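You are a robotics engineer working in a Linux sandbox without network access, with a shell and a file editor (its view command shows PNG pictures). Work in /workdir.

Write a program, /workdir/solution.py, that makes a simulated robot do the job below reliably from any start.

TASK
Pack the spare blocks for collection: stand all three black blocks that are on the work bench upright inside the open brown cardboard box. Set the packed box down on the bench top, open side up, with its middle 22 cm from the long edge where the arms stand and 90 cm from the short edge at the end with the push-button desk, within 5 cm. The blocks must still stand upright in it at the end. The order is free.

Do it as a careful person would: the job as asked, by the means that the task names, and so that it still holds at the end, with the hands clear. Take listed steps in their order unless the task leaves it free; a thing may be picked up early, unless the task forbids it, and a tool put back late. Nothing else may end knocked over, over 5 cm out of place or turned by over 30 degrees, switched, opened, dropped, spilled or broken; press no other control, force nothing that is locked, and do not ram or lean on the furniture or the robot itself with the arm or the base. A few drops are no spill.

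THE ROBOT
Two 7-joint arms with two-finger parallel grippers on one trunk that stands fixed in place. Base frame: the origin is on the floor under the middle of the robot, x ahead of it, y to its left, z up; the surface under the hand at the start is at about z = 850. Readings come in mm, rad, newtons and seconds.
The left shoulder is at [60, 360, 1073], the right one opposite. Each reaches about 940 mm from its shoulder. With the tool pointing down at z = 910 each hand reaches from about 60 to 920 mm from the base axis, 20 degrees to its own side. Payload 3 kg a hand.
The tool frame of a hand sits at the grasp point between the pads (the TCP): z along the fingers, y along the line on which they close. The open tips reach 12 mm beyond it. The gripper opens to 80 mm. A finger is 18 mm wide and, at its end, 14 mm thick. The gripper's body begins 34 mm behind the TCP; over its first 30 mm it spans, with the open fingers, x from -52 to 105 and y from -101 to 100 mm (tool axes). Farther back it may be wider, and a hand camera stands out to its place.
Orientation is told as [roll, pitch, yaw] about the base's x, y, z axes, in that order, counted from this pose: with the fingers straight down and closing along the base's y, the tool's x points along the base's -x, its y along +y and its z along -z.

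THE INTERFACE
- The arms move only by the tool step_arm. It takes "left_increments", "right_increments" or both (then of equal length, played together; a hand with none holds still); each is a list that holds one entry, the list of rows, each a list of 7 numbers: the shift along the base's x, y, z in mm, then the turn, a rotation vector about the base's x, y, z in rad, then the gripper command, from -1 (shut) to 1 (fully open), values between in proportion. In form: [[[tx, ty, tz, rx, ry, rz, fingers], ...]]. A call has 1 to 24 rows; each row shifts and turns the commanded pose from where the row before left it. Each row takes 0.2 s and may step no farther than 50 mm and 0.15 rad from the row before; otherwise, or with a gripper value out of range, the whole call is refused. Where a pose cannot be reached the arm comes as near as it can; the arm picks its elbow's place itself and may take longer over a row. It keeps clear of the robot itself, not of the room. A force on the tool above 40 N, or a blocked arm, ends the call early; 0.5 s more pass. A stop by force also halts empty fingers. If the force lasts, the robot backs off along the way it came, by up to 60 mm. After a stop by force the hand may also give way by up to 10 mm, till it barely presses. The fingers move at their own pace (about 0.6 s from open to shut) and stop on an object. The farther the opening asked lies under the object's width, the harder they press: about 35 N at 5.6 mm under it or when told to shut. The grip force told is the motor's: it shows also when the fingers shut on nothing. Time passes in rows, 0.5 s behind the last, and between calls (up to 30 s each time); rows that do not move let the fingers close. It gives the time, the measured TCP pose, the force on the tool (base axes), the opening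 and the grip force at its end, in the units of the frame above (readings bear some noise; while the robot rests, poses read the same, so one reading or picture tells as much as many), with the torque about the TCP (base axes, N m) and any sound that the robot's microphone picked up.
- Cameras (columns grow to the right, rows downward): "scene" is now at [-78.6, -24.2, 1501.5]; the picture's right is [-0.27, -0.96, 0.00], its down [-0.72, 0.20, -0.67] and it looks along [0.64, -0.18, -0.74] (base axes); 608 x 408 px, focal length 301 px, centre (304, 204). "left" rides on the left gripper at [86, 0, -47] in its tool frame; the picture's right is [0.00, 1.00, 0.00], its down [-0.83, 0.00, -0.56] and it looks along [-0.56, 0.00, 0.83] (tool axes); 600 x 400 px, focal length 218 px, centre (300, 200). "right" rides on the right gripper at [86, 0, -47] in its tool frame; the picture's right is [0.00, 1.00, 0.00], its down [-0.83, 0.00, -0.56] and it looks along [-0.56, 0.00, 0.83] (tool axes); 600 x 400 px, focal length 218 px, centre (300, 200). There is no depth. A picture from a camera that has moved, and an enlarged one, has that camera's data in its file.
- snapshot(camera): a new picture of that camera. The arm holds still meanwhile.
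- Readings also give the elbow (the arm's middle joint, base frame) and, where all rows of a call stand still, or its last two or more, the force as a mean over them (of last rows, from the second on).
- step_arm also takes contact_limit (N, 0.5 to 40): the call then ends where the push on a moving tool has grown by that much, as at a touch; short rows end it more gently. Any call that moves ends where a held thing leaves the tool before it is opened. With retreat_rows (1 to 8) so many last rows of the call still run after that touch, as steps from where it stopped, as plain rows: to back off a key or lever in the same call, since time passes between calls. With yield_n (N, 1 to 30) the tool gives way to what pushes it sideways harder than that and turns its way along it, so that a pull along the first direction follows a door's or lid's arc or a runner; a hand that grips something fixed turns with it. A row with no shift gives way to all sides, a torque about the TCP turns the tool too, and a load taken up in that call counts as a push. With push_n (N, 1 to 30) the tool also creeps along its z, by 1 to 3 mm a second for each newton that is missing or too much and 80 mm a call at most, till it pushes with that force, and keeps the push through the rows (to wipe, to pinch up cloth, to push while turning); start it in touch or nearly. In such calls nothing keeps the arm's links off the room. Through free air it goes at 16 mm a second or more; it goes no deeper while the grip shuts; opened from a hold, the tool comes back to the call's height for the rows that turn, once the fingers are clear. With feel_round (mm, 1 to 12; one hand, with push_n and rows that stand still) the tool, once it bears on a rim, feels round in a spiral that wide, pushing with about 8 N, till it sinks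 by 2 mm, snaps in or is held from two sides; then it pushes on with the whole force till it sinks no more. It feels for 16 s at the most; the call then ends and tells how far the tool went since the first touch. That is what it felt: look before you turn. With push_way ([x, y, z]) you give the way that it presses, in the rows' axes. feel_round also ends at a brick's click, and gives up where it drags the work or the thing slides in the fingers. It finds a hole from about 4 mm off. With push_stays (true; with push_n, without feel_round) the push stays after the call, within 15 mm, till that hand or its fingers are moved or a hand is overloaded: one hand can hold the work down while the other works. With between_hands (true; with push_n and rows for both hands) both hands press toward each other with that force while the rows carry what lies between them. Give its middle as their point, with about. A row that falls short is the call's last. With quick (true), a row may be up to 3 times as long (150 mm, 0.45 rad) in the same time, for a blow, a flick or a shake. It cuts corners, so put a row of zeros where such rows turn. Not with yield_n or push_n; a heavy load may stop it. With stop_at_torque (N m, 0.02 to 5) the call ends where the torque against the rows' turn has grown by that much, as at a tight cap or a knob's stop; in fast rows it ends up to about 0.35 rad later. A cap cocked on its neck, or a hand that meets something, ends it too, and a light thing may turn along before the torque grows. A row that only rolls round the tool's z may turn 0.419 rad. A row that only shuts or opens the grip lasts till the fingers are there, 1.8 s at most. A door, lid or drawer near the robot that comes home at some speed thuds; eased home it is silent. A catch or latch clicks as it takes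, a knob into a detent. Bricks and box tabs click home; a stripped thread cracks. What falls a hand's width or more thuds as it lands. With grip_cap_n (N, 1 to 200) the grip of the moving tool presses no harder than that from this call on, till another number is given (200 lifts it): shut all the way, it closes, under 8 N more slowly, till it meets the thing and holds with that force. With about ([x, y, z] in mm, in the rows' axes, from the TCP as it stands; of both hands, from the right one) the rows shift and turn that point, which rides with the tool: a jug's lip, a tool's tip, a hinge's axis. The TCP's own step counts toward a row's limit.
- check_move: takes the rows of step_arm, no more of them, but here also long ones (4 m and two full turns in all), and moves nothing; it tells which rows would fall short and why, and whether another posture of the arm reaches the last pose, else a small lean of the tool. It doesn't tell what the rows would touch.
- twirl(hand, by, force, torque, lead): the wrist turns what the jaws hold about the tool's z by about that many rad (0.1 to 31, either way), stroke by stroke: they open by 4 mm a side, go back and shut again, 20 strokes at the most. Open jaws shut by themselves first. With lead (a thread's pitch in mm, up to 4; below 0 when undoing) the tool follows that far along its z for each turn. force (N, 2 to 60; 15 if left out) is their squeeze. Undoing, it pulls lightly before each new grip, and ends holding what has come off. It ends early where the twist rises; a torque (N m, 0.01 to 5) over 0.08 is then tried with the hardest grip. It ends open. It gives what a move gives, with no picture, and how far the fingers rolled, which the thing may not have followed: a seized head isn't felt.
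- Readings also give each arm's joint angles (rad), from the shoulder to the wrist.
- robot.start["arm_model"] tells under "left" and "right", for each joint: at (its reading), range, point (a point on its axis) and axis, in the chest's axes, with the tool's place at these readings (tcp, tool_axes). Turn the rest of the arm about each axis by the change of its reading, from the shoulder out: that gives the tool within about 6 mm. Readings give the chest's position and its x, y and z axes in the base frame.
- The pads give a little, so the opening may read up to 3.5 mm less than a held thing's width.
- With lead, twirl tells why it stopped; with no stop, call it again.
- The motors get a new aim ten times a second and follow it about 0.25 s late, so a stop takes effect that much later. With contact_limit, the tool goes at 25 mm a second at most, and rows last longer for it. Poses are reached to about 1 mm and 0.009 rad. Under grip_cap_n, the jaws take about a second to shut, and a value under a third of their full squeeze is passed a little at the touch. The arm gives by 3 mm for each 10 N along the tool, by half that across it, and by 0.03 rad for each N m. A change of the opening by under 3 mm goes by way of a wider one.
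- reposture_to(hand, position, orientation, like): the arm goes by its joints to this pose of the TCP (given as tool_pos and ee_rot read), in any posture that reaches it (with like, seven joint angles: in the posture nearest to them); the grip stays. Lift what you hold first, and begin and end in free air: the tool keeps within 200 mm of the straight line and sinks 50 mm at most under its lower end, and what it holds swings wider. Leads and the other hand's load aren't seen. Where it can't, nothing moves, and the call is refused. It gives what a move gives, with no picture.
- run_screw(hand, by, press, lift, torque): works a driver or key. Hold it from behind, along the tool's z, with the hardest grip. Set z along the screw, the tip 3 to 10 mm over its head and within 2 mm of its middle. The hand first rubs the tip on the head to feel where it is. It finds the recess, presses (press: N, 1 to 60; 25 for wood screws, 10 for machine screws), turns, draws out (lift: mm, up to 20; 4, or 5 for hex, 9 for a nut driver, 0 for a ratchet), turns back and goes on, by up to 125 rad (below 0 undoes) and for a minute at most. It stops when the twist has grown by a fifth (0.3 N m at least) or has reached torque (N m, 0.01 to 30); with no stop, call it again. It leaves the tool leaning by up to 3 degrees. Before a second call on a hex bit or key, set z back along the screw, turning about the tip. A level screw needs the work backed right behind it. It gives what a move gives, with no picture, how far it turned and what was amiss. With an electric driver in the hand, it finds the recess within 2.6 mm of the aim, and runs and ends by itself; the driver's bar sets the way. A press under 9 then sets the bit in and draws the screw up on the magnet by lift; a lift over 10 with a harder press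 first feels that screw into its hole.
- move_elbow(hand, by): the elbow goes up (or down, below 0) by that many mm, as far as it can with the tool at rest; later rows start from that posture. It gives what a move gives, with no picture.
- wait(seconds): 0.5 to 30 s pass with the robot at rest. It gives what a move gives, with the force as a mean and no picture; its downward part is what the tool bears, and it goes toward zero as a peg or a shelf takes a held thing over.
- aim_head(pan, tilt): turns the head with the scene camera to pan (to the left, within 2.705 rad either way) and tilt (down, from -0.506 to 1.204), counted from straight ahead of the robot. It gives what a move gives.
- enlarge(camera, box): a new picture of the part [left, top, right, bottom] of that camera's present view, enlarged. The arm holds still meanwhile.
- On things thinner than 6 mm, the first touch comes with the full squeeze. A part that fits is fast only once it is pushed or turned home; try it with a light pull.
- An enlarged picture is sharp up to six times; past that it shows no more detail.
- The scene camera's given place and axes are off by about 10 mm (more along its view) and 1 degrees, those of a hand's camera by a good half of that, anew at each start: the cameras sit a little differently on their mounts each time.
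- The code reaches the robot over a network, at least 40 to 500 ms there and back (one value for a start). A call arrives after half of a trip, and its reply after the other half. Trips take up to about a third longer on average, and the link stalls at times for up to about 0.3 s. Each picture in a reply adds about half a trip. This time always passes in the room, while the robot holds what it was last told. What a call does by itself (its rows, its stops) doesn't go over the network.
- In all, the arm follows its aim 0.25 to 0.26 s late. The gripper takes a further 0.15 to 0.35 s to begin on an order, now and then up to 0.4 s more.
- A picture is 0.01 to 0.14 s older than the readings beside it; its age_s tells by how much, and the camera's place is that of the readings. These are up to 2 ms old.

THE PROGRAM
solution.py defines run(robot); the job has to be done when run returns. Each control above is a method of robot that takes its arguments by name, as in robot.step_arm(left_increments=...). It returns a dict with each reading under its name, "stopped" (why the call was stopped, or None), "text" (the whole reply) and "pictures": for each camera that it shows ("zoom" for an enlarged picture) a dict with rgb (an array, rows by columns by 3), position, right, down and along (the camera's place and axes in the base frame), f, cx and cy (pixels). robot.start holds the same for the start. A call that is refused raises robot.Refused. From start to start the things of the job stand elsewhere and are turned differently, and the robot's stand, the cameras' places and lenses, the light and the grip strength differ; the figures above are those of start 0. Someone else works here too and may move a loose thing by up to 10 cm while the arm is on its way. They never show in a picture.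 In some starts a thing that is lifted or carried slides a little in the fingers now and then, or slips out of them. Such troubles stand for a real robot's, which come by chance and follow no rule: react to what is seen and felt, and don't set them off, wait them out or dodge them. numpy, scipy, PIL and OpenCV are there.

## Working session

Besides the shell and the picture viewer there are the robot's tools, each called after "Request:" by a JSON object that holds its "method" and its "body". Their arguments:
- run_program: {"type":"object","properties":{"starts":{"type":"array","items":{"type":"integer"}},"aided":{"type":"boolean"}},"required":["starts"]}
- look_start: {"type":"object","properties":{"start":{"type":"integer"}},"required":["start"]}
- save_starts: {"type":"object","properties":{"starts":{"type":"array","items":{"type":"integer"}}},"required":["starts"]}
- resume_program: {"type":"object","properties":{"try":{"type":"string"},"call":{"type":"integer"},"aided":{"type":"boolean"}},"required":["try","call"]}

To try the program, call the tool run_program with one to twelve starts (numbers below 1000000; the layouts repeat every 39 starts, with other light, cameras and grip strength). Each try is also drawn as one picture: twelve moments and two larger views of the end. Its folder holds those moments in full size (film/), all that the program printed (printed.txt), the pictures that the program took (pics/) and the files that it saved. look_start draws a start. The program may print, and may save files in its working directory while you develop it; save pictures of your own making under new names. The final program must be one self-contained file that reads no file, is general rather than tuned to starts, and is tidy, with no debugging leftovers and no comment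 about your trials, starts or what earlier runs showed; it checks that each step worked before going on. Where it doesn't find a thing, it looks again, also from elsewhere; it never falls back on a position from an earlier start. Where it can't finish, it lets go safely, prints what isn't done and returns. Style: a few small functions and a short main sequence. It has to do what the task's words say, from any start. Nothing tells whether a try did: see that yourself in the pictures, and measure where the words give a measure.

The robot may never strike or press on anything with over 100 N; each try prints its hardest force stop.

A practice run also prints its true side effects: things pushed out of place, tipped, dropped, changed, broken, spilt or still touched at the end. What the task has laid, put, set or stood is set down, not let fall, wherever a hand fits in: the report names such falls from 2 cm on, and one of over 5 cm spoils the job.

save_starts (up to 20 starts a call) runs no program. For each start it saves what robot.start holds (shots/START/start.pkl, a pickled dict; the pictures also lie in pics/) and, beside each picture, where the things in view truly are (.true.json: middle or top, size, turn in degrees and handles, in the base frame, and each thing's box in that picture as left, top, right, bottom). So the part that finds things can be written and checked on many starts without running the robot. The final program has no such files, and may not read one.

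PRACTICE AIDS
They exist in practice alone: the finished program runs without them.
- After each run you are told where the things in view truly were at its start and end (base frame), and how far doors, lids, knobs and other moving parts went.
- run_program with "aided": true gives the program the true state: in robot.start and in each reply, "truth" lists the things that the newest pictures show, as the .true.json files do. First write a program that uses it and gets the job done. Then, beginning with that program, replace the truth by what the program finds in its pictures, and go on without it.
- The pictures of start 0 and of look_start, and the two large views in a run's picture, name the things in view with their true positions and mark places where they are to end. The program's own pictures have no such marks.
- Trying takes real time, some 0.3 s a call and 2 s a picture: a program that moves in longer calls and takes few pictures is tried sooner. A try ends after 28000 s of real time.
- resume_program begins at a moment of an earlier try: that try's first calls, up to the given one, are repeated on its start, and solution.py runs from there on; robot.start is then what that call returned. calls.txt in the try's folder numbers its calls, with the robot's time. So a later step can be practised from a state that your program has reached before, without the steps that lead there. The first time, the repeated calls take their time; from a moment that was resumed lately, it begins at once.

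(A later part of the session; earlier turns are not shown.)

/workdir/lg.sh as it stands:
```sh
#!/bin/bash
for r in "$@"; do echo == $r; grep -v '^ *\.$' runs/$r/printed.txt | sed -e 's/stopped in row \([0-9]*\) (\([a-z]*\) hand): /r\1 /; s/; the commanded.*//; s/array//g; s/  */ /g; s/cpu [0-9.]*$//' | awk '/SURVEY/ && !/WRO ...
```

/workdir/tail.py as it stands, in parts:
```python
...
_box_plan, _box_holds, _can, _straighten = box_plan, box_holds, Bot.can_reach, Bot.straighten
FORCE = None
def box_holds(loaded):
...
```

```bash
cd /workdir && sed -n 395,862p core.py
```

```text
        blocks = blocks + more
    for _ in range(len(blocks) * min(len(blocks), 2)):
        block, *blocks = blocks
        rest, near = without(layers, blocks), np.linalg.norm(seeds[:, :2] - block.xy, axis=1) < 30
        blocks.append(max(fit(rest, block), *best_beside(blocks, seeds[near]), block, key=partial(cover, rest)))
    return [(evidence(block), block) for block in blocks]


def find_blocks(views, box, corner):
    """The three blocks, or as many of them as the views show."""
    def explained(found):
        blocks = [block for _, block in found]
        return sum(cover(without(inside, blocks[:i]), block) - 300 for i, block in enumerate(blocks))

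    inside, outside = block_layers(views, box, True), block_layers(views, box, False)
    seeds = corners(corner[0] + np.arange(10, 700, 12), np.arange(corner[1], 900, 12), (BENCH + 28,))
    boxed = (abs(box.local(seeds)) < INNER).all(axis=1)
    slots = [Thing('upright', *box.at(*slot), box.yaw + QUARTER, BOX_FLOOR) for slot in SLOTS]
    starts = {(), tuple(block for block in slots if match(inside, block) > 0.2)}
    found = max((arrange(inside, seeds[boxed], BOX_FLOOR, list(start)) for start in starts), key=explained)
    found += arrange(outside, seeds[~boxed & (seeds[:, 0] < corner[0] + 580)], BENCH, [])
    found.sort(key=lambda pair: -pair[0])
    return [top_end_first(views, block) for evidence, block in found[:3] if evidence > 0.25]


def lettering(views, block, end):
    """How clearly white lettering shows near the block's foot (end 1) or near its top (end -1)."""
    clearest, order = 0, STANCES[block.kind]
    for view, face in itertools.product(views, (1, -1)):
        label = block.place((LABEL * [1, face, end])[:, order] + [0, 0, block.extent[2] / 2])
        normal = np.diff(block.place(np.array([[0, 0, 0], [0, face, 0]])[:, order]), axis=0)[0]
        sight = view.eye - label.mean(axis=0)
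        if sight @ normal > 0.25 * np.linalg.norm(sight):
            strokes = cv2.morphologyEx(view.light, cv2.MORPH_TOPHAT, np.ones((9, 9))) * (view.dark >= 0)
            pixels = view.within(strokes, label)
            clearest = max(clearest, pixels.sum() / max(len(pixels), 30))
    return clearest


def top_end_first(views, block):
    """Tell a block's ends apart by the lettering at its foot. A lying block's x points to its top."""
    foot, top = lettering(views, block, 1), lettering(views, block, -1)
    if block.kind != 'upright':
        return replace(block, yaw=block.yaw + np.pi * (top > foot))
    return replace(block, kind='upside down', yaw=wrap(block.yaw, np.pi)) if top > foot + 0.11 else block


# ---------------------------------------------------------------- the robot

class Bot:
    """The two arms and their cameras."""

    def __init__(self, robot):
        self.robot, self.state = robot, robot.start
        self.aim = {hand: self.pose(hand) for hand in SIDE}
        self.opening = dict.fromkeys(SIDE, OPEN)
        self.holding = []
        self.cameras, self.corner = {}, None

    def pose(self, hand):
        position, (roll, pitch, yaw) = self.state[hand + '_tool_pos'], self.state[hand + '_ee_rot']
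        return hand_pose(hand, position, position[2], yaw, pitch) + [0, 0, 0, roll, 0, 0]

    def width(self, hand):
        return self.state[hand + '_gripper_width']

    def rows(self, hand, poses):
        poses = np.vstack([self.aim[hand], poses])
        turns = Rotation.from_euler('xyz', poses[:, 3:])
        rows = np.c_[np.diff(poses[:, :3], axis=0), (turns[1:] * turns[:-1].inv()).as_rotvec(),
                     np.full(len(poses) - 1, self.opening[hand] / 40 - 1)]
        return {hand + '_increments': [rows.tolist()]}

    def can_reach(self, paths):
        """Whether the hands can follow their paths while an idle one makes way."""
        rows, count = {}, max(map(len, paths.values()))
        for hand in SIDE:
            stops = np.vstack([self.aim[hand], paths.get(hand, [rest_pose(hand)] * count)])
            rows.update(self.rows(hand, np.vstack([np.linspace(a, b, 24 // count + 1)[1:]
                                                   for a, b in zip(stops, stops[1:])])))
        reply = self.robot.check_move(**rows)
        return not any(reply.get(hand + ' hand would fall short') for hand in paths)

    def play(self, paths, step=45, **options):
        """Send the hands through their waypoints together; True if the move was stopped."""
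        paths = {hand: np.vstack([self.aim[hand], path]) for hand, path in paths.items()}
        legs = np.max([np.maximum(np.linalg.norm(np.diff(path[:, :3], axis=0), axis=1) / step,
                                  np.linalg.norm(np.diff(path[:, 3:], axis=0), axis=1) / 0.135)
                       for path in paths.values()], axis=0)
        knots = np.r_[0, np.cumsum(legs + 1e-6)]
        pace = np.cumsum(np.r_[0.5, np.ones(int(knots[-1])), 0.5, 0])
        for times in np.split(pace / pace[-1] * knots[-1], range(24, len(pace), 24)):
            rows = {}
            for hand, path in paths.items():
                poses = np.array([np.interp(times, knots, values) for values in path.T]).T
                rows.update(self.rows(hand, poses))
                self.aim[hand] = poses[-1]
            self.state = self.robot.step_arm(**rows, **options)
            stop = self.state['stopped'] or ''
            if stop or 'push_n' in options:
                self.accept(paths)
            if any(self.width(hand) < 4 or 'left the tool' in stop for hand in self.holding):
                raise Slip('the load slipped')
            if stop:
                return True
        return False

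    def accept(self, hands):
        """Take the hands' measured poses as their aims."""
        self.aim.update({hand: self.pose(hand) for hand in hands})

    def drift(self, paths, step=45):
        """A move through free air that may fall short."""
        self.play(paths, step)
        self.accept(paths)

    def move(self, paths, step=45):
        """A move that has to arrive."""
        stopped = self.play(paths, step)
        errors = np.array([self.pose(hand) - self.aim[hand] for hand in paths])
        if stopped or np.any(abs(errors) > [8, 8, 8, 0.06, 0.06, 0.06]):
            self.accept(paths)
            raise Setback('an arm did not arrive')

    def feel(self, poses, force=5):
        """Go slowly to the poses; True if a touch ended the move."""
        return self.play({hand: [pose] for hand, pose in poses.items()}, contact_limit=force)

    def go_above(self, poses):
        """Bring the hands over the poses at a safe height, and an idle hand out of the way."""
        self.move({hand: [at_height(poses[hand], TRAVEL) if hand in poses else rest_pose(hand)] for hand in SIDE})

    def jaws(self, openings):
        self.opening.update({hand: min(opening, OPEN) for hand, opening in openings.items()})
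        rows = {}
        for hand in openings:
            rows.update(self.rows(hand, [self.aim[hand]]))
        self.state = self.robot.step_arm(**rows)

    def grip(self, hand, width):
        self.jaws({hand: 0})
        if not -8 < self.width(hand) - width < 8:
            raise Setback('the grip missed')
        self.holding.append(hand)

    def let_go(self, hands):
        """Open a little, draw straight up, and open fully."""
        self.holding = []
        self.jaws({hand: self.width(hand) + 10 for hand in hands})
        self.drift({hand: [at_height(self.aim[hand], self.aim[hand][2] + 35)] for hand in hands}, step=15)
        self.drift({hand: [at_height(self.aim[hand], max(TRAVEL, self.aim[hand][2]))] for hand in hands})
        self.jaws(dict.fromkeys(hands, OPEN))

    def withdraw(self):
        """Set down whatever is still held and take the hands clear."""
        loaded, self.holding = [hand for hand in self.holding if self.width(hand) > 4], []
        if loaded:
            self.feel({hand: at_height(self.aim[hand], BENCH + 15) for hand in loaded})
        low = [hand for hand in SIDE if self.aim[hand][2] < TRAVEL - 10 or self.opening[hand] < OPEN]
        if low:
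            self.let_go(low)

    def picture(self, hand):
        return self.robot.snapshot(camera=hand)['pictures'][hand]

    def look(self, hand):
        view = View(self.picture(hand), self.cameras[hand])
        return view.discount(self.corner, self.pose(hand), self.width(hand))

    def spread(self, x, y, half, z, pitch):
        """Hold the hands up on either side of (x, y)."""
        self.drift({hand: [hand_pose(hand, (x, y + side * half), z, 0, pitch)] for hand, side in SIDE.items()})

    def straighten(self):
        """Hold the hands up, and give an arm whose elbow has wandered its first posture back."""
        self.spread(*VIEWPOINTS[0])
        for hand, pose in self.aim.items():
            if self.state[hand + '_elbow'][2] < 1335:
                with suppress(self.robot.Refused):
                    self.state = self.robot.reposture_to(
                        hand=hand, position=pose[:3].tolist(), orientation=pose[3:].tolist(),
                        like=self.robot.start[hand + '_joint angles'])
        self.accept(SIDE)

    def look_from(self, *viewpoint):
        self.spread(*viewpoint)
        return [self.look(hand) for hand in SIDE]


def calibrate(bot):
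    """Learn each camera's colour and mounting, and where the bench's corner is."""
    pictures = {hand: [] for hand in SIDE}
    strip = lattice((380, 520), (-800, 800), (BENCH, BENCH))
    for count, (x, half, z) in enumerate(((430, 520, 1250), (430, 560, 1110), (420, 660, 1180), (400, 780, 1230),
                                          (330, 720, 1250), (480, 620, 1230), (360, 850, 1200))):
        bot.spread(x, 0, half, z, 0.3)
        for hand, taken in pictures.items():
            taken.append(bot.picture(hand))
        if count < 3:
            continue
        for hand, taken in pictures.items():
            views = [View(picture, Camera()) for picture in taken]
            colours = np.hstack([[view.sample(view.colour[..., i], strip) for i in range(3)] for view in views])
            camera = Camera(np.median(colours[:, colours.any(axis=0)], axis=1), mount_turn(taken))
            bot.cameras[hand] = replace(camera, shift=mount_shift(taken, bot.pose(hand), camera))
        if all(camera.shift is not None for camera in bot.cameras.values()):
            bot.corner = bench_corner([View(picture, bot.cameras['right']) for picture in pictures['right'][2:]])
            if bot.corner is not None:
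                return
    raise Lost('the corner of the bench was not found')


def look_into(bot, box):
    """Views of the box from both sides and from straight above."""
    x, hand = min(box.x + 10, 660), 'left' if box.y > 0 else 'right'
    views = bot.look_from(x, box.y, 150, 1200, 0.2)
    bot.spread(x, box.y - 150 * SIDE[hand], 150, 1200, 0.2)
    return views + [bot.look(hand)]


def survey(bot, thorough):
    """Find the box and the blocks, from more viewpoints as long as any is missing."""
    views, box, blocks = [], None, []
    bot.straighten()
    for count, viewpoint in enumerate(VIEWPOINTS):
        views += bot.look_from(*viewpoint)
        if not box:
            rough = find_box(views, bot.corner)
            above = look_into(bot, rough) if rough else []
            box = rough and find_box(above, bot.corner)
            views += above
        blocks = find_blocks(views, box, bot.corner) if box else []
        lying = any(block.kind != 'upright' for block in blocks)
        if len(blocks) == 3 and not thorough and (count > 0 or not lying):
            break
    if not blocks:
        raise Setback('no block was found' if box else 'the box was not found')
    return Scene(box, blocks, bot.corner)


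# ---------------------------------------------------------------- planning

@dataclass
class Scene:
    box: Thing
    blocks: list
    corner: np.ndarray
    stood: set = None                        # the slots in which the robot has set a block down

    def others(self, block):
        return [other for other in self.blocks if other is not block]

    def offsets(self, points, block):
        """How far the points are beside and above the box and all blocks but one."""
        return np.hstack([thing.offsets(points) for thing in [self.box] + self.others(block)])

    def clearance(self, points, block):
        """Least distance of the points from the bench, the box and all blocks but one."""
        distances = np.linalg.norm(np.maximum(self.offsets(points, block), 0), axis=0)
        return min(points[:, 2].min() - BENCH, distances.min())

    def box_way(self, xy):
        """The box's poses on its way to xy, where it is turned along the bench."""
        shifts = [Thing('box', *point, self.box.yaw) for point in np.linspace(self.box.xy, xy, 6)]
        return shifts + [Thing('box', *xy, yaw) for yaw in np.linspace(self.box.yaw, QUARTER, 9)[1:]]

    def packing_way(self):
        """As box_way, to where the box is packed; only the box as it stands if that is near enough."""
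        place = np.array([PACKING_X, self.corner[1] + FROM_CORNER[1]])
        ready = np.linalg.norm(self.box.xy - place) < 25 and abs(self.box.yaw - QUARTER) < 0.2
        return [self.box] if ready else self.box_way(place)

    def strays(self):
        """The blocks that are too near the bench's edge, the box's way or its packing place."""
        way = self.packing_way()
        return [block for block in self.blocks if not block.boxed and (
            block.x < self.corner[0] + 130 or way[-1].gap(block.xy) < 115
            or any(box.gap(block.xy) < 70 for box in way))]

    def free_spots(self, block, room):
        """Other places on the front strip of the bench, with room around them and for the strays that follow."""
        way = self.packing_way()
        spots = self.corner + corners((150, 180), np.arange(250, 1640, 35), (0,))[:, :2]
        side = np.sign(spots[:, 1] - way[-1].y)
        queue = sum(side == np.sign(other.y - way[-1].y) for other in self.strays() if other is not block)
        free = np.min([box.gap(spots) for box in way], axis=0) > room + 160 * queue
        for other in self.others(block):
            free &= other.gap(spots) > (100 if block.kind == 'upright' else 150)
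        return spots[free & (np.linalg.norm(spots - block.xy, axis=1) > 50)]

    def slot_of(self, block):
        """The slot in which the block stands upright, if any."""
        return next((slot for slot in SLOTS if block.kind == 'upright' and block.boxed
                     and np.linalg.norm(self.box.at(*slot) - block.xy) < 28), None)

    def askew(self, block):
        """How far a standing block's ends are from where its slot would have them."""
        turn = wrap(block.yaw - self.box.yaw - QUARTER, np.pi)
        return np.linalg.norm(self.box.at(*self.slot_of(block)) - block.xy) + 30 * abs(turn)


@dataclass(frozen=True)
class Grip:
    """How a hand holds a block: ahead of its middle, above its foot, turned and pitched."""
    hand: str
    ahead: float
    height: float
    turn: float
    pitch: float

    def on(self, block):
        yaw = block.yaw + self.turn
        xy = block.xy + spin(yaw) @ [self.ahead, 0]
        return hand_pose(self.hand, xy, block.foot + self.height, yaw, self.pitch)

    def width(self, block):
        return 2 * block.extent[round(self.turn / QUARTER + 1) % 2]

    def snug(self, block):
        """The least opening with which the fingers pass the block."""
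        return min(self.width(block) + 12, OPEN)

    def body(self, block):
        return from_tool(self.on(block), hand_points(self.snug(block)))


@dataclass(order=True)
class Move:
    """A block's move to its target, where the hand ends in the given pose."""
    cost: float
    block: Thing = field(compare=False)
    grip: Grip = field(compare=False)
    target: Thing = field(compare=False)
    end: np.ndarray = field(compare=False)
    path: list = field(compare=False, default=None)


def grips(block):
    """The ways in which a hand can hold the block from above."""
    upright = block.kind == 'upright'
    turns = np.arange(0, 4, 1 if upright else 2) * QUARTER
    for hand, turn, pitch in itertools.product(SIDE, turns, (0, 0.35, -0.35)):
        depth = 14 if block.kind == 'flat' else 18 if pitch else 23
        for ahead in (0,) if upright or pitch else (0, 22, -22):
            yield Grip(hand, ahead, block.extent[2] - depth, turn, pitch)


# A way to move a block is its grip, the grip as it is at the target, and the target.

def shifting(block, targets):
    """Ways to move the block, as it is, to one of the targets."""
    return [(grip, grip, target) for grip in grips(block) for target in targets]


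def raising(scene, block):
    """Ways to turn a block's top end upward where it is, by swinging the hand through a quarter turn."""
    ahead, up, kind, turn = {'flat': (25, 3, 'upright', QUARTER), 'on edge': (25, 20, 'upright', 0),
                             'upside down': (20, 25, 'on edge', 0)}[block.kind]
    target = Thing(kind, block.x, block.y, block.yaw + turn)
    for hand in SIDE:
        first = Grip(hand, ahead, block.extent[2] / 2 + up, 0, QUARTER / 2)
        last = Grip(hand, -up, target.extent[2] / 2 + ahead, -turn, -QUARTER / 2)
        wrists = np.array([wrist(first.on(block)), wrist(last.on(target))])
        if scene.clearance(wrists, block) > 125 and max(block.x, wrists[0, 0]) < scene.corner[0] + 230:
            yield first, last, target


def packing(scene, block, spread=1.0):
    """Ways to stand an upright block in a slot that no other block has been given."""
    box, taken = scene.box, scene.stood - {scene.slot_of(block)}
    return shifting(block, [Thing('upright', *box.at(spread * u, spread * v), box.yaw + turn, BOX_FLOOR)
                            for u, v in SLOTS if (u, v) not in taken for turn in (QUARTER, -QUARTER)])


def squeezing(scene, block):
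    """Ways to pack the block a little nearer to the walls."""
    return packing(scene, block, spread=1.15)


def parking(scene, block, room=130):
    """Ways to move a block to a free spot; a lying one is laid with its top end away from the box."""
    spots = scene.free_spots(block, room)
    if block.kind == 'upright':
        return shifting(block, [Thing('upright', *spot, yaw) for spot in spots for yaw in (0, np.pi)])
    return shifting(block, [Thing(block.kind, *spot, np.sign(spot[1] - scene.box.y) * QUARTER) for spot in spots])


def laying(scene, block):
    """Ways to park a lying block so far from the box that it can be raised there."""
    return parking(scene, block, room=280)


def courses(scene, move):
    """The chains of poses by which a move may go. The back of the bench holds other things."""
    block, target, edge = move.block, move.target, scene.corner[0]
    start, end = move.grip.on(block), move.end
    if block.boxed and target.boxed or block.kind != target.kind:
        return [[start, end]]
    if block.boxed or target.boxed:
        x, y, z = (end if block.boxed else start)[:3]
        beside_box = np.r_[min(x, edge + 180), scene.box.y + 300 * np.sign(y - scene.box.y), z, end[3:]]
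        free = all(other.gap(beside_box) > 100 for other in scene.others(block))
        return [[start, end]] + [[start, beside_box, end]] * free
    lanes = [[start, np.r_[x, start[1:]], np.r_[x, end[1:]], end] for x in (edge + 110, edge + 225)]
    return lanes + [[start, end]] * bool(block.x < edge + 240)


def route(scene, move):
    """The lowest path on which the hand and the block pass everything, and its price."""
    def swept(first, last):
        return np.vstack([from_tool(pose, points) for pose in np.linspace(first, last, 12)])

    def leg(first, last):
        passing = swept(first, last)
        side, above = scene.offsets(passing, block)
        lift = np.max(28 - above[side < margin], initial=block.foot + least - passing[:, 2].min())
        brink = max(scene.corner[0] + 110 - first[0], 0)
        price = lift * (1 + np.linalg.norm((last - first)[:2]) / 100 + brink / 20)
        return price, [at_height(pose, pose[2] + lift) for pose in (first, last)]

    block, start, end = move.block, move.grip.on(move.block), move.end
    load = to_tool(start, block.place(lattice(*zip(block.extent * [-1, -1, 0], block.extent))))
    points = np.vstack([hand_points(40), load])
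    side, above = scene.offsets(np.vstack([from_tool(pose, points) for pose in (start, end)]), block)
    least = 32 if block.kind == 'flat' else 20
    margin = max(np.min(0.8 * side[above < 0], initial=14), 2)
    options = [list(map(leg, stops, stops[1:])) for stops in courses(scene, move)]
    prices, paths = zip(*min(options, key=lambda legs: sum(price for price, _ in legs)))
    return sum(prices), sum(paths, [])


def plan(bot, scene, block, ways, shuffle):
    """The easiest of the ways that is clear and in reach; None if there is none."""
    @cache
    def effort(grip):
        room = scene.clearance(grip.body(block), block)
        if room < 3:
            return np.inf
        insecurity = 600 * abs(grip.pitch) + 8 * grip.width(block) + 3 * abs(grip.ahead)
        return strain(grip.hand, grip.on(block)) + insecurity + 60 * max(14 - room, 0) + shuffle * np.random.rand()

    queue, refused = [], []
    for grip, last_grip, target in ways:
        if effort(grip) < np.inf:
            start, end = grip.on(block), last_grip.on(target)
            cost = effort(grip) + strain(grip.hand, end) + np.linalg.norm((end - start) * [1, 1, 0, 0, 0, 100])
            heapq.heappush(queue, Move(cost, block, grip, target, end))
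    while queue and queue[0].cost < np.inf:
        move = heapq.heappop(queue)
        grip, start, end = move.grip, move.grip.on(block), move.end
        if refused.count(grip) > 2:
            continue
        if not move.path:
            points = from_tool(end, hand_points(grip.snug(block) - 2))
            if scene.clearance(np.vstack([points, move.target.outline() + [0, 0, 9]]), block) > 4:
                price, path = route(scene, move)
                heapq.heappush(queue, replace(move, cost=move.cost + price, path=path))
        elif bot.can_reach({grip.hand: [at_height(start, TRAVEL), start, *move.path, end, at_height(end, TRAVEL)]}):
            return move
        else:
            refused.append(grip)
    return None


def slides_inside(scene, block):
    """Shifts that would let a hand get at a block in the box, with their prices."""
    for slide in SLIDES + [part * (scene.box.xy - block.xy) for part in (1, 0.6, 0.3)]:
        moved = replace(block, x=block.x + slide[0], y=block.y + slide[1])
```

```bash
cd /workdir && cat core.py > solution.py && sed 's/^FORCE = None/FORCE = (90, 117)/' tail.py >> solution.py && grep -n '^FORCE' solution.py
```

```text
1249:FORCE = (90, 117)
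```

Request:
{"method": "run_program", "body": {"starts": [32,5], "aided": true}}

```text
start 32: the program ran to its end; ended at 330 s after 214 calls; force stops 0; side effects: none; picture: runs/041_start32/film.png
truly, at the start (base frame, mm): black block middle [492.0, 310.0, 898.0], turned 152.0 degrees; black block middle [474.0, -37.0, 898.0], turned -28.0 degrees; black block middle [499.0, -150.0, 898.0], turned 83.0 degrees; open cardboard box middle [801.0, -43.0, 930.0], turned 180.0 degrees; work bench top [760.0, 100.0, 850.0], turned -90.0 degrees; plug gauge middle [676.0, 431.0, 856.0], turned -78.0 degrees; pivot bush middle [702.0, -442.0, 863.0], turned -90.0 degrees
truly, at the end (base frame, mm): black block middle [606.0, -64.0, 904.0], turned 179.0 degrees; ship carton top [561.0, -99.0, 856.0], turned -90.0 degrees; black block middle [522.0, -99.0, 904.0], turned 180.0 degrees; black block middle [603.0, -135.0, 904.0], turned -1.0 degrees; open cardboard box middle [558.0, -101.0, 930.0], turned -90.0 degrees; work bench top [760.0, 100.0, 850.0], turned -90.0 degrees; plug gauge middle [676.0, 431.0, 856.0], turned -78.0 degrees
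truly, parts that move: parts scale tare button slides from 0 (shut) to 2 (open) mm: -0 at the start, -0 to -0 on the way, -0 at the end; line start button slides from 0 (shut) to 4 (open) mm: -0 at the start, -0 to -0 on the way, -0 at the end; stop button slides from 0 (shut) to 4 (open) mm: -0 at the start, -0 to -0 on the way, -0 at the end; near belt button slides from 0 (shut) to 4 (open) mm: -0 at the start, -0 to -0 on the way, -0 at the end; reset button slides from 0 (shut) to 4 (open) mm: -0 at the start, -0 to -0 on the way, -0 at the end; top bench drawer slides from 0 (shut) to 420 (open) mm: 0 at the start, 0 to 0 on the way, 0 at the end; far belt button slides from 0 (shut) to 4 (open) mm: -0 at the start, -0 to -0 on the way, -0 at the end
                                                                                                                                                                                                                                                                                                                                                                                                                                                                                                                                                                                                                                                                                                                                                                                                                                                                                                                                                                                                                                                                                                                                                                                                                                                                                                                                                                                                                                                                                                                                                                                                                                                                                                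                                                                                                                                                                                                                                                                                                                                                                                                                                                                                                                                                                                                                                                                                                                                                                                                                                                                                                  .

start 5: the program ran to its end; ended at 386 s after 212 calls; force stops 0; side effects: none; picture: runs/041_start5/film.png
truly, at the start (base frame, mm): black block middle [586.0, 299.0, 898.0], turned 50.0 degrees; ship carton top [787.0, -101.0, 856.0], turned 46.0 degrees; black block middle [484.0, 33.0, 898.0], turned 45.0 degrees; black block middle [449.0, -198.0, 898.0], turned -97.0 degrees; open cardboard box middle [790.0, -102.0, 930.0], turned 46.0 degrees; work bench top [710.0, 150.0, 850.0], turned -90.0 degrees; pivot bush middle [652.0, -392.0, 863.0], turned -90.0 degrees; pivot bush middle [678.0, -408.0, 863.0], turned -50.0 degrees; pivot bush middle [648.0, -422.0, 863.0], turned -70.0 degrees; parts bin middle [710.0, -420.0, 885.0], turned -90.0 degrees; pivot bush middle [677.0, -453.0, 864.0], turned -76.0 degrees; pivot bush middle [724.0, -440.0, 864.0], turned 34.0 degrees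; plug gauge middle [626.0, 489.0, 856.0], turned -78.0 degrees; line start button middle [725.0, -575.0, 943.0], slid to -0.0 (shut 0.0, open 4.0); cap screw middle [871.0, -408.0, 859.0], turned 20.0 degrees; parts scale tare button middle [644.0, 585.0, 869.0], slid to -0.0 (shut 0.0, open 2.0)
truly, at the end (base frame, mm): black block middle [557.0, -7.0, 904.0], turned 0.0 degrees; ship carton top [511.0, -46.0, 856.0], turned 90.0 degrees; black block middle [471.0, -48.0, 904.0], turned 0.0 degrees; black block middle [556.0, -81.0, 904.0], turned -180.0 degrees; open cardboard box middle [514.0, -44.0, 930.0], turned 90.0 degrees; work bench top [710.0, 150.0, 850.0], turned -90.0 degrees; plug gauge middle [626.0, 489.0, 856.0], turned -78.0 degrees
truly, parts that move: line start button slides from 0 (shut) to 4 (open) mm: -0 at the start, -0 to -0 on the way, -0 at the end; parts scale tare button slides from 0 (shut) to 2 (open) mm: -0 at the start, -0 to -0 on the way, -0 at the end; stop button slides from 0 (shut) to 4 (open) mm: -0 at the start, -0 to -0 on the way, -0 at the end; reset button slides from 0 (shut) to 4 (open) mm: -0 at the start, -0 to -0 on the way, -0 at the end; emergency stop button slides from 0 (shut) to 7 (open) mm: 0 at the start, 0 to 0 on the way, 0 at the end; far belt button slides from 0 (shut) to 4 (open) mm: -0 at the start, -0 to -0 on the way, -0 at the end
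                                                                                                                                                                                                                                                                                                                                                                                                                                                                                                                                                                                                                                                                                                                                                                                                                                                                                                                                                                                                                                                                                                                                                                                                                                                                                                                                                                                                                                                                                                                                                                                                                                                                                                                                                                                                                                                                                                                                                                                                                                                                                                                                                                                                                                                                                                                                                                                                                                                                                                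                                                                                                  .
```

```bash
cd /workdir && W=220 ./lg.sh 041_start32 041_start5; cat core.py > solution.py && sed 's/^FORCE = None/FORCE = (157, 55)/' tail.py >> solution.py && grep -n '^FORCE' solution.py
```

```text
== 041_start32
8s #8 CAL [([-0.59, -0.48, 0.29], ([-0.8, 2. , -1.8])), ([0.61, -0.1, -0.42], ([-5.4, 4.5, -4.2]))] [ 342. -998.] goal error [2. 2.]
20s #13 SURVEY <box 804 -46 0> [<upright 474 -38 -28>, <upright 493 309 151>, <upright 502 -149 81>] 
20s #13 MOVE <upright 502 -149 81> [right a0 h73 t0 p0.00] -> <upright 522 -468 0> lifts [20] lane 180 
62s #20 SURVEY <box 804 -46 0> [<upright 524 -470 -5>, <upright 492 309 151>, <upright 473 -38 -28>] 
62s #20 MOVE <upright 473 -38 -28> [left a0 h73 t0 p0.00] -> <upright 522 442 0> lifts [124] lane 180 
111s #27 SURVEY <box 804 -46 0> [<upright 523 -470 176>, <upright 492 310 149>, <upright 522 441 5>] 
111s #27 BOX <box 804 -46 0> <box 560 -98 90>
111s #27 HOLD {'right': (([ -90., -117.]), np.float64(0.0))} refused 0
150s #33 SURVEY <box 559 -103 90> [<upright 524 -470 -1>, <upright 494 311 153>, <upright 520 442 2>] 
150s #33 MOVE <upright 524 -470 -1> [right a0 h73 t0 p0.00] -> <upright 603 -139 0 in> lifts [14, 179] lane 180 
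196s #43 SURVEY <box 559 -103 90> [<upright 494 311 153>, <upright 520 441 2>, <upright 606 -139 180 in>] 
196s #43 MOVE <upright 494 311 153> [left a0 h73 t180 p0.00] -> <upright 603 -67 180 in> lifts [14, 179] lane 152 
243s #53 SURVEY <box 559 -103 90> [<upright 520 443 1>, <upright 606 -69 3 in>, <upright 607 -136 181 in>] 
243s #53 MOVE <upright 520 443 1> [left a0 h73 t0 p0.00] -> <upright 515 -103 180 in> lifts [14, 180] lane 178 
297s #63 SURVEY <box 559 -103 90> [<upright 522 -105 0 in>, <upright 602 -73 10 in>, <upright 601 -136 -4 in>] 
297s #63 BOX <box 559 -103 90> <box 562 -98 90>
297s #63 HOLD {'left': (([157., 0.]), np.float64(0.01)), 'right': (([-157., -0.]), np.float64(0.01))} refused 0
330s #70 SURVEY <box 562 -99 90> [<upright 525 -99 179 in>, <upright 605 -67 6 in>, <upright 603 -133 -4 in>] 
Done.
330s #70 END 
== 041_start5
12s #8 CAL [([-0.1, 0.05, -0.02], ([-4.5, 0.7, 8.2])), ([0.18, 0.55, -0.86], ([ 5.5, -1.2, 2.8]))] [ 292. -946.] goal error [2. 4.]
27s #13 SURVEY <box 789 -101 46> [<upright 483 33 44>, <upright 586 300 56>, <upright 449 -199 84>] 
27s #13 MOVE <upright 449 -199 84> [right a0 h73 t0 p0.00] -> <upright 472 -381 0> lifts [20] lane 180 
75s #20 SURVEY <box 789 -101 46> [<upright 465 -381 -1>, <upright 483 33 225>, <upright 586 300 55>] 
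75s #20 MOVE <upright 483 33 225> [left a0 h73 t0 p0.00] -> <upright 442 284 180> lifts [20] lane 150 
128s #27 SURVEY <box 789 -101 46> [<upright 465 -381 1>, <upright 442 284 5>, <upright 586 300 54>] 
128s #27 BOX <box 789 -101 46> <box 560 -46 90>
128s #27 HOLD {'right': (([-90., 117.]), np.float64(0.8))} refused 0
171s #33 SURVEY <box 565 -48 90> [<upright 444 286 4>, <upright 468 -380 -1>, <upright 586 299 56>] 
171s #33 MOVE <upright 468 -380 -1> [right a0 h73 t0 p0.00] -> <upright 609 -85 -0 in> lifts [14, 179] lane 176 
197s #37 SAG -10 [1]
229s #43 SURVEY <box 565 -48 90> [<upright 444 286 2>, <upright 585 298 56>, <upright 610 -85 180 in>] 
229s #43 MOVE <upright 585 298 56> [left a0 h73 t0 p0.00] -> <upright 609 -13 -0 in> lifts [179] lane 317 
283s #52 SURVEY <box 565 -49 90> [<upright 444 285 183>, <upright 612 -11 1 in>, <upright 611 -83 -1 in>] 
283s #52 MOVE <upright 444 285 183> [left a0 h73 t0 p0.00] -> <upright 521 -48 180 in> lifts [14, 180] lane 152 
345s #62 SURVEY <box 565 -48 90> [<upright 526 -50 0 in>, <upright 608 -82 -0 in>, <upright 611 -11 2 in>] 
345s #62 BOX <box 565 -48 90> <box 512 -46 90>
345s #62 HOLD {'left': (([157., 0.]), np.float64(-0.01)), 'right': (([-157., -0.]), np.float64(-0.01))} refused 0
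385s #69 SURVEY <box 512 -45 90> [<upright 473 -47 -1 in>, <upright 557 -8 183 in>, <upright 557 -79 179 in>] 
Done.
385s #69 END 
1249:FORCE = (157, 55)
```

Request:
{"method": "run_program", "body": {"starts": [32,9], "aided": true}}

```text
start 32: the program ran to its end; ended at 336 s after 216 calls; force stops 0; side effects: none; picture: runs/042_start32/film.png
truly, at the start (base frame, mm): black block middle [492.0, 310.0, 898.0], turned 152.0 degrees; black block middle [474.0, -37.0, 898.0], turned -28.0 degrees; black block middle [499.0, -150.0, 898.0], turned 83.0 degrees; open cardboard box middle [801.0, -43.0, 930.0], turned 180.0 degrees; work bench top [760.0, 100.0, 850.0], turned -90.0 degrees; plug gauge middle [676.0, 431.0, 856.0], turned -78.0 degrees; pivot bush middle [702.0, -442.0, 863.0], turned -90.0 degrees
truly, at the end (base frame, mm): black block middle [606.0, -62.0, 904.0], turned 178.0 degrees; ship carton top [561.0, -97.0, 856.0], turned -90.0 degrees; black block middle [521.0, -99.0, 904.0], turned 180.0 degrees; black block middle [604.0, -134.0, 904.0], turned 0.0 degrees; open cardboard box middle [558.0, -99.0, 930.0], turned -90.0 degrees; work bench top [760.0, 100.0, 850.0], turned -90.0 degrees; plug gauge middle [676.0, 431.0, 856.0], turned -78.0 degrees
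truly, parts that move: parts scale tare button slides from 0 (shut) to 2 (open) mm: -0 at the start, -0 to -0 on the way, -0 at the end; line start button slides from 0 (shut) to 4 (open) mm: -0 at the start, -0 to -0 on the way, -0 at the end; stop button slides from 0 (shut) to 4 (open) mm: -0 at the start, -0 to -0 on the way, -0 at the end; near belt button slides from 0 (shut) to 4 (open) mm: -0 at the start, -0 to -0 on the way, -0 at the end; reset button slides from 0 (shut) to 4 (open) mm: -0 at the start, -0 to -0 on the way, -0 at the end; top bench drawer slides from 0 (shut) to 420 (open) mm: 0 at the start, 0 to 0 on the way, 0 at the end; far belt button slides from 0 (shut) to 4 (open) mm: -0 at the start, -0 to -0 on the way, -0 at the end
                                                                                                                                                                                                                                                                                                                                                                                                                                                                                                                                                                                                                                                                                                                                                                                                                                                                                                                                                                                                                                                                                                                                                                                                                                                                                                                                                                                                                                                                                                                                                                                                                                                                                                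                                                                                                                                                                                                                                                                                                                                                                                                                                                                                                                                                                                                                                                                                                                                                                                                                                                                                                  .

start 9: the program ran to its end; ended at 486 s after 267 calls; force stops 0; side effects: none; picture: runs/042_start9/film.png
truly, at the start (base frame, mm): black block middle [510.0, 68.0, 898.0], turned -119.0 degrees; black block middle [350.0, 11.0, 898.0], turned -147.0 degrees; black block middle [334.0, -296.0, 898.0], turned -18.0 degrees; open cardboard box middle [787.0, -62.0, 930.0], turned 60.0 degrees; work bench top [710.0, 150.0, 850.0], turned -90.0 degrees; pivot bush middle [652.0, -392.0, 863.0], turned -90.0 degrees; pivot bush middle [648.0, -422.0, 863.0], turned -70.0 degrees; pivot bush middle [678.0, -408.0, 863.0], turned -50.0 degrees; plug gauge middle [626.0, 315.0, 856.0], turned -78.0 degrees; pivot bush middle [722.0, -385.0, 864.0], turned -131.0 degrees; parts bin middle [710.0, -420.0, 885.0], turned -90.0 degrees; pivot bush middle [677.0, -453.0, 864.0], turned -76.0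 degrees; pivot bush middle [724.0, -440.0, 864.0], turned 34.0 degrees; line start button middle [725.0, -575.0, 943.0], slid to -0.0 (shut 0.0, open 4.0)
truly, at the end (base frame, mm): black block middle [472.0, -48.0, 904.0], turned -179.0 degrees; ship carton top [511.0, -47.0, 856.0], turned 90.0 degrees; black block middle [553.0, -12.0, 904.0], turned 180.0 degrees; black block middle [552.0, -84.0, 904.0], turned 1.0 degrees; open cardboard box middle [513.0, -45.0, 930.0], turned 90.0 degrees; work bench top [710.0, 150.0, 850.0], turned -90.0 degrees; plug gauge middle [626.0, 315.0, 856.0], turned -78.0 degrees
truly, parts that move: line start button slides from 0 (shut) to 4 (open) mm: -0 at the start, -0 to -0 on the way, -0 at the end; parts scale tare button slides from 0 (shut) to 2 (open) mm: -0 at the start, -0 to -0 on the way, -0 at the end; stop button slides from 0 (shut) to 4 (open) mm: -0 at the start, -0 to -0 on the way, -0 at the end; reset button slides from 0 (shut) to 4 (open) mm: -0 at the start, -0 to -0 on the way, -0 at the end; emergency stop button slides from 0 (shut) to 7 (open) mm: 0 at the start, 0 to 0 on the way, 0 at the end; top bench drawer slides from 0 (shut) to 420 (open) mm: 0 at the start, 0 to 0 on the way, 0 at the end; far belt button slides from 0 (shut) to 4 (open) mm: -0 at the start, -0 to -0 on the way, -0 at the end
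                                                                                                                                                                                                                                                                                                                                                                                                                                                                                                                                                                                                                                                                                                                                                                                                                                                                                                                                                                                                                                                                                                                                                                                                                                                                                                                                                                                                                                                                                                                                                                                                                                                                                                                                                                                                                                                                                                                                                                                                                                                                                                                                                                                                                                                                                                                                                                                                                                                                                                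                                                                                                  .
```

```bash
cd /workdir && W=200 ./lg.sh 042_start32 042_start9 | grep -E 'HOLD|==|Look|STOP|SHORT'; cp core.py solution.py && cp core.py final_v2.py
```

```text
== 042_start32
111s #27 HOLD {'right': (([-157., -55.]), np.float64(1.57))} refused 0
302s #63 HOLD {'left': (([157., 0.]), np.float64(0.0)), 'right': (([-157., -0.]), np.float64(0.0))} refused 0
== 042_start9
171s #34 HOLD {'right': (([-157., 55.]), np.float64(2.62))} refused 0
Looking again: the block has slid in the fingers.
445s #77 HOLD {'left': (([157., -0.]), np.float64(0.01)), 'right': (([-157., 0.]), np.float64(0.01))} refused 0
```

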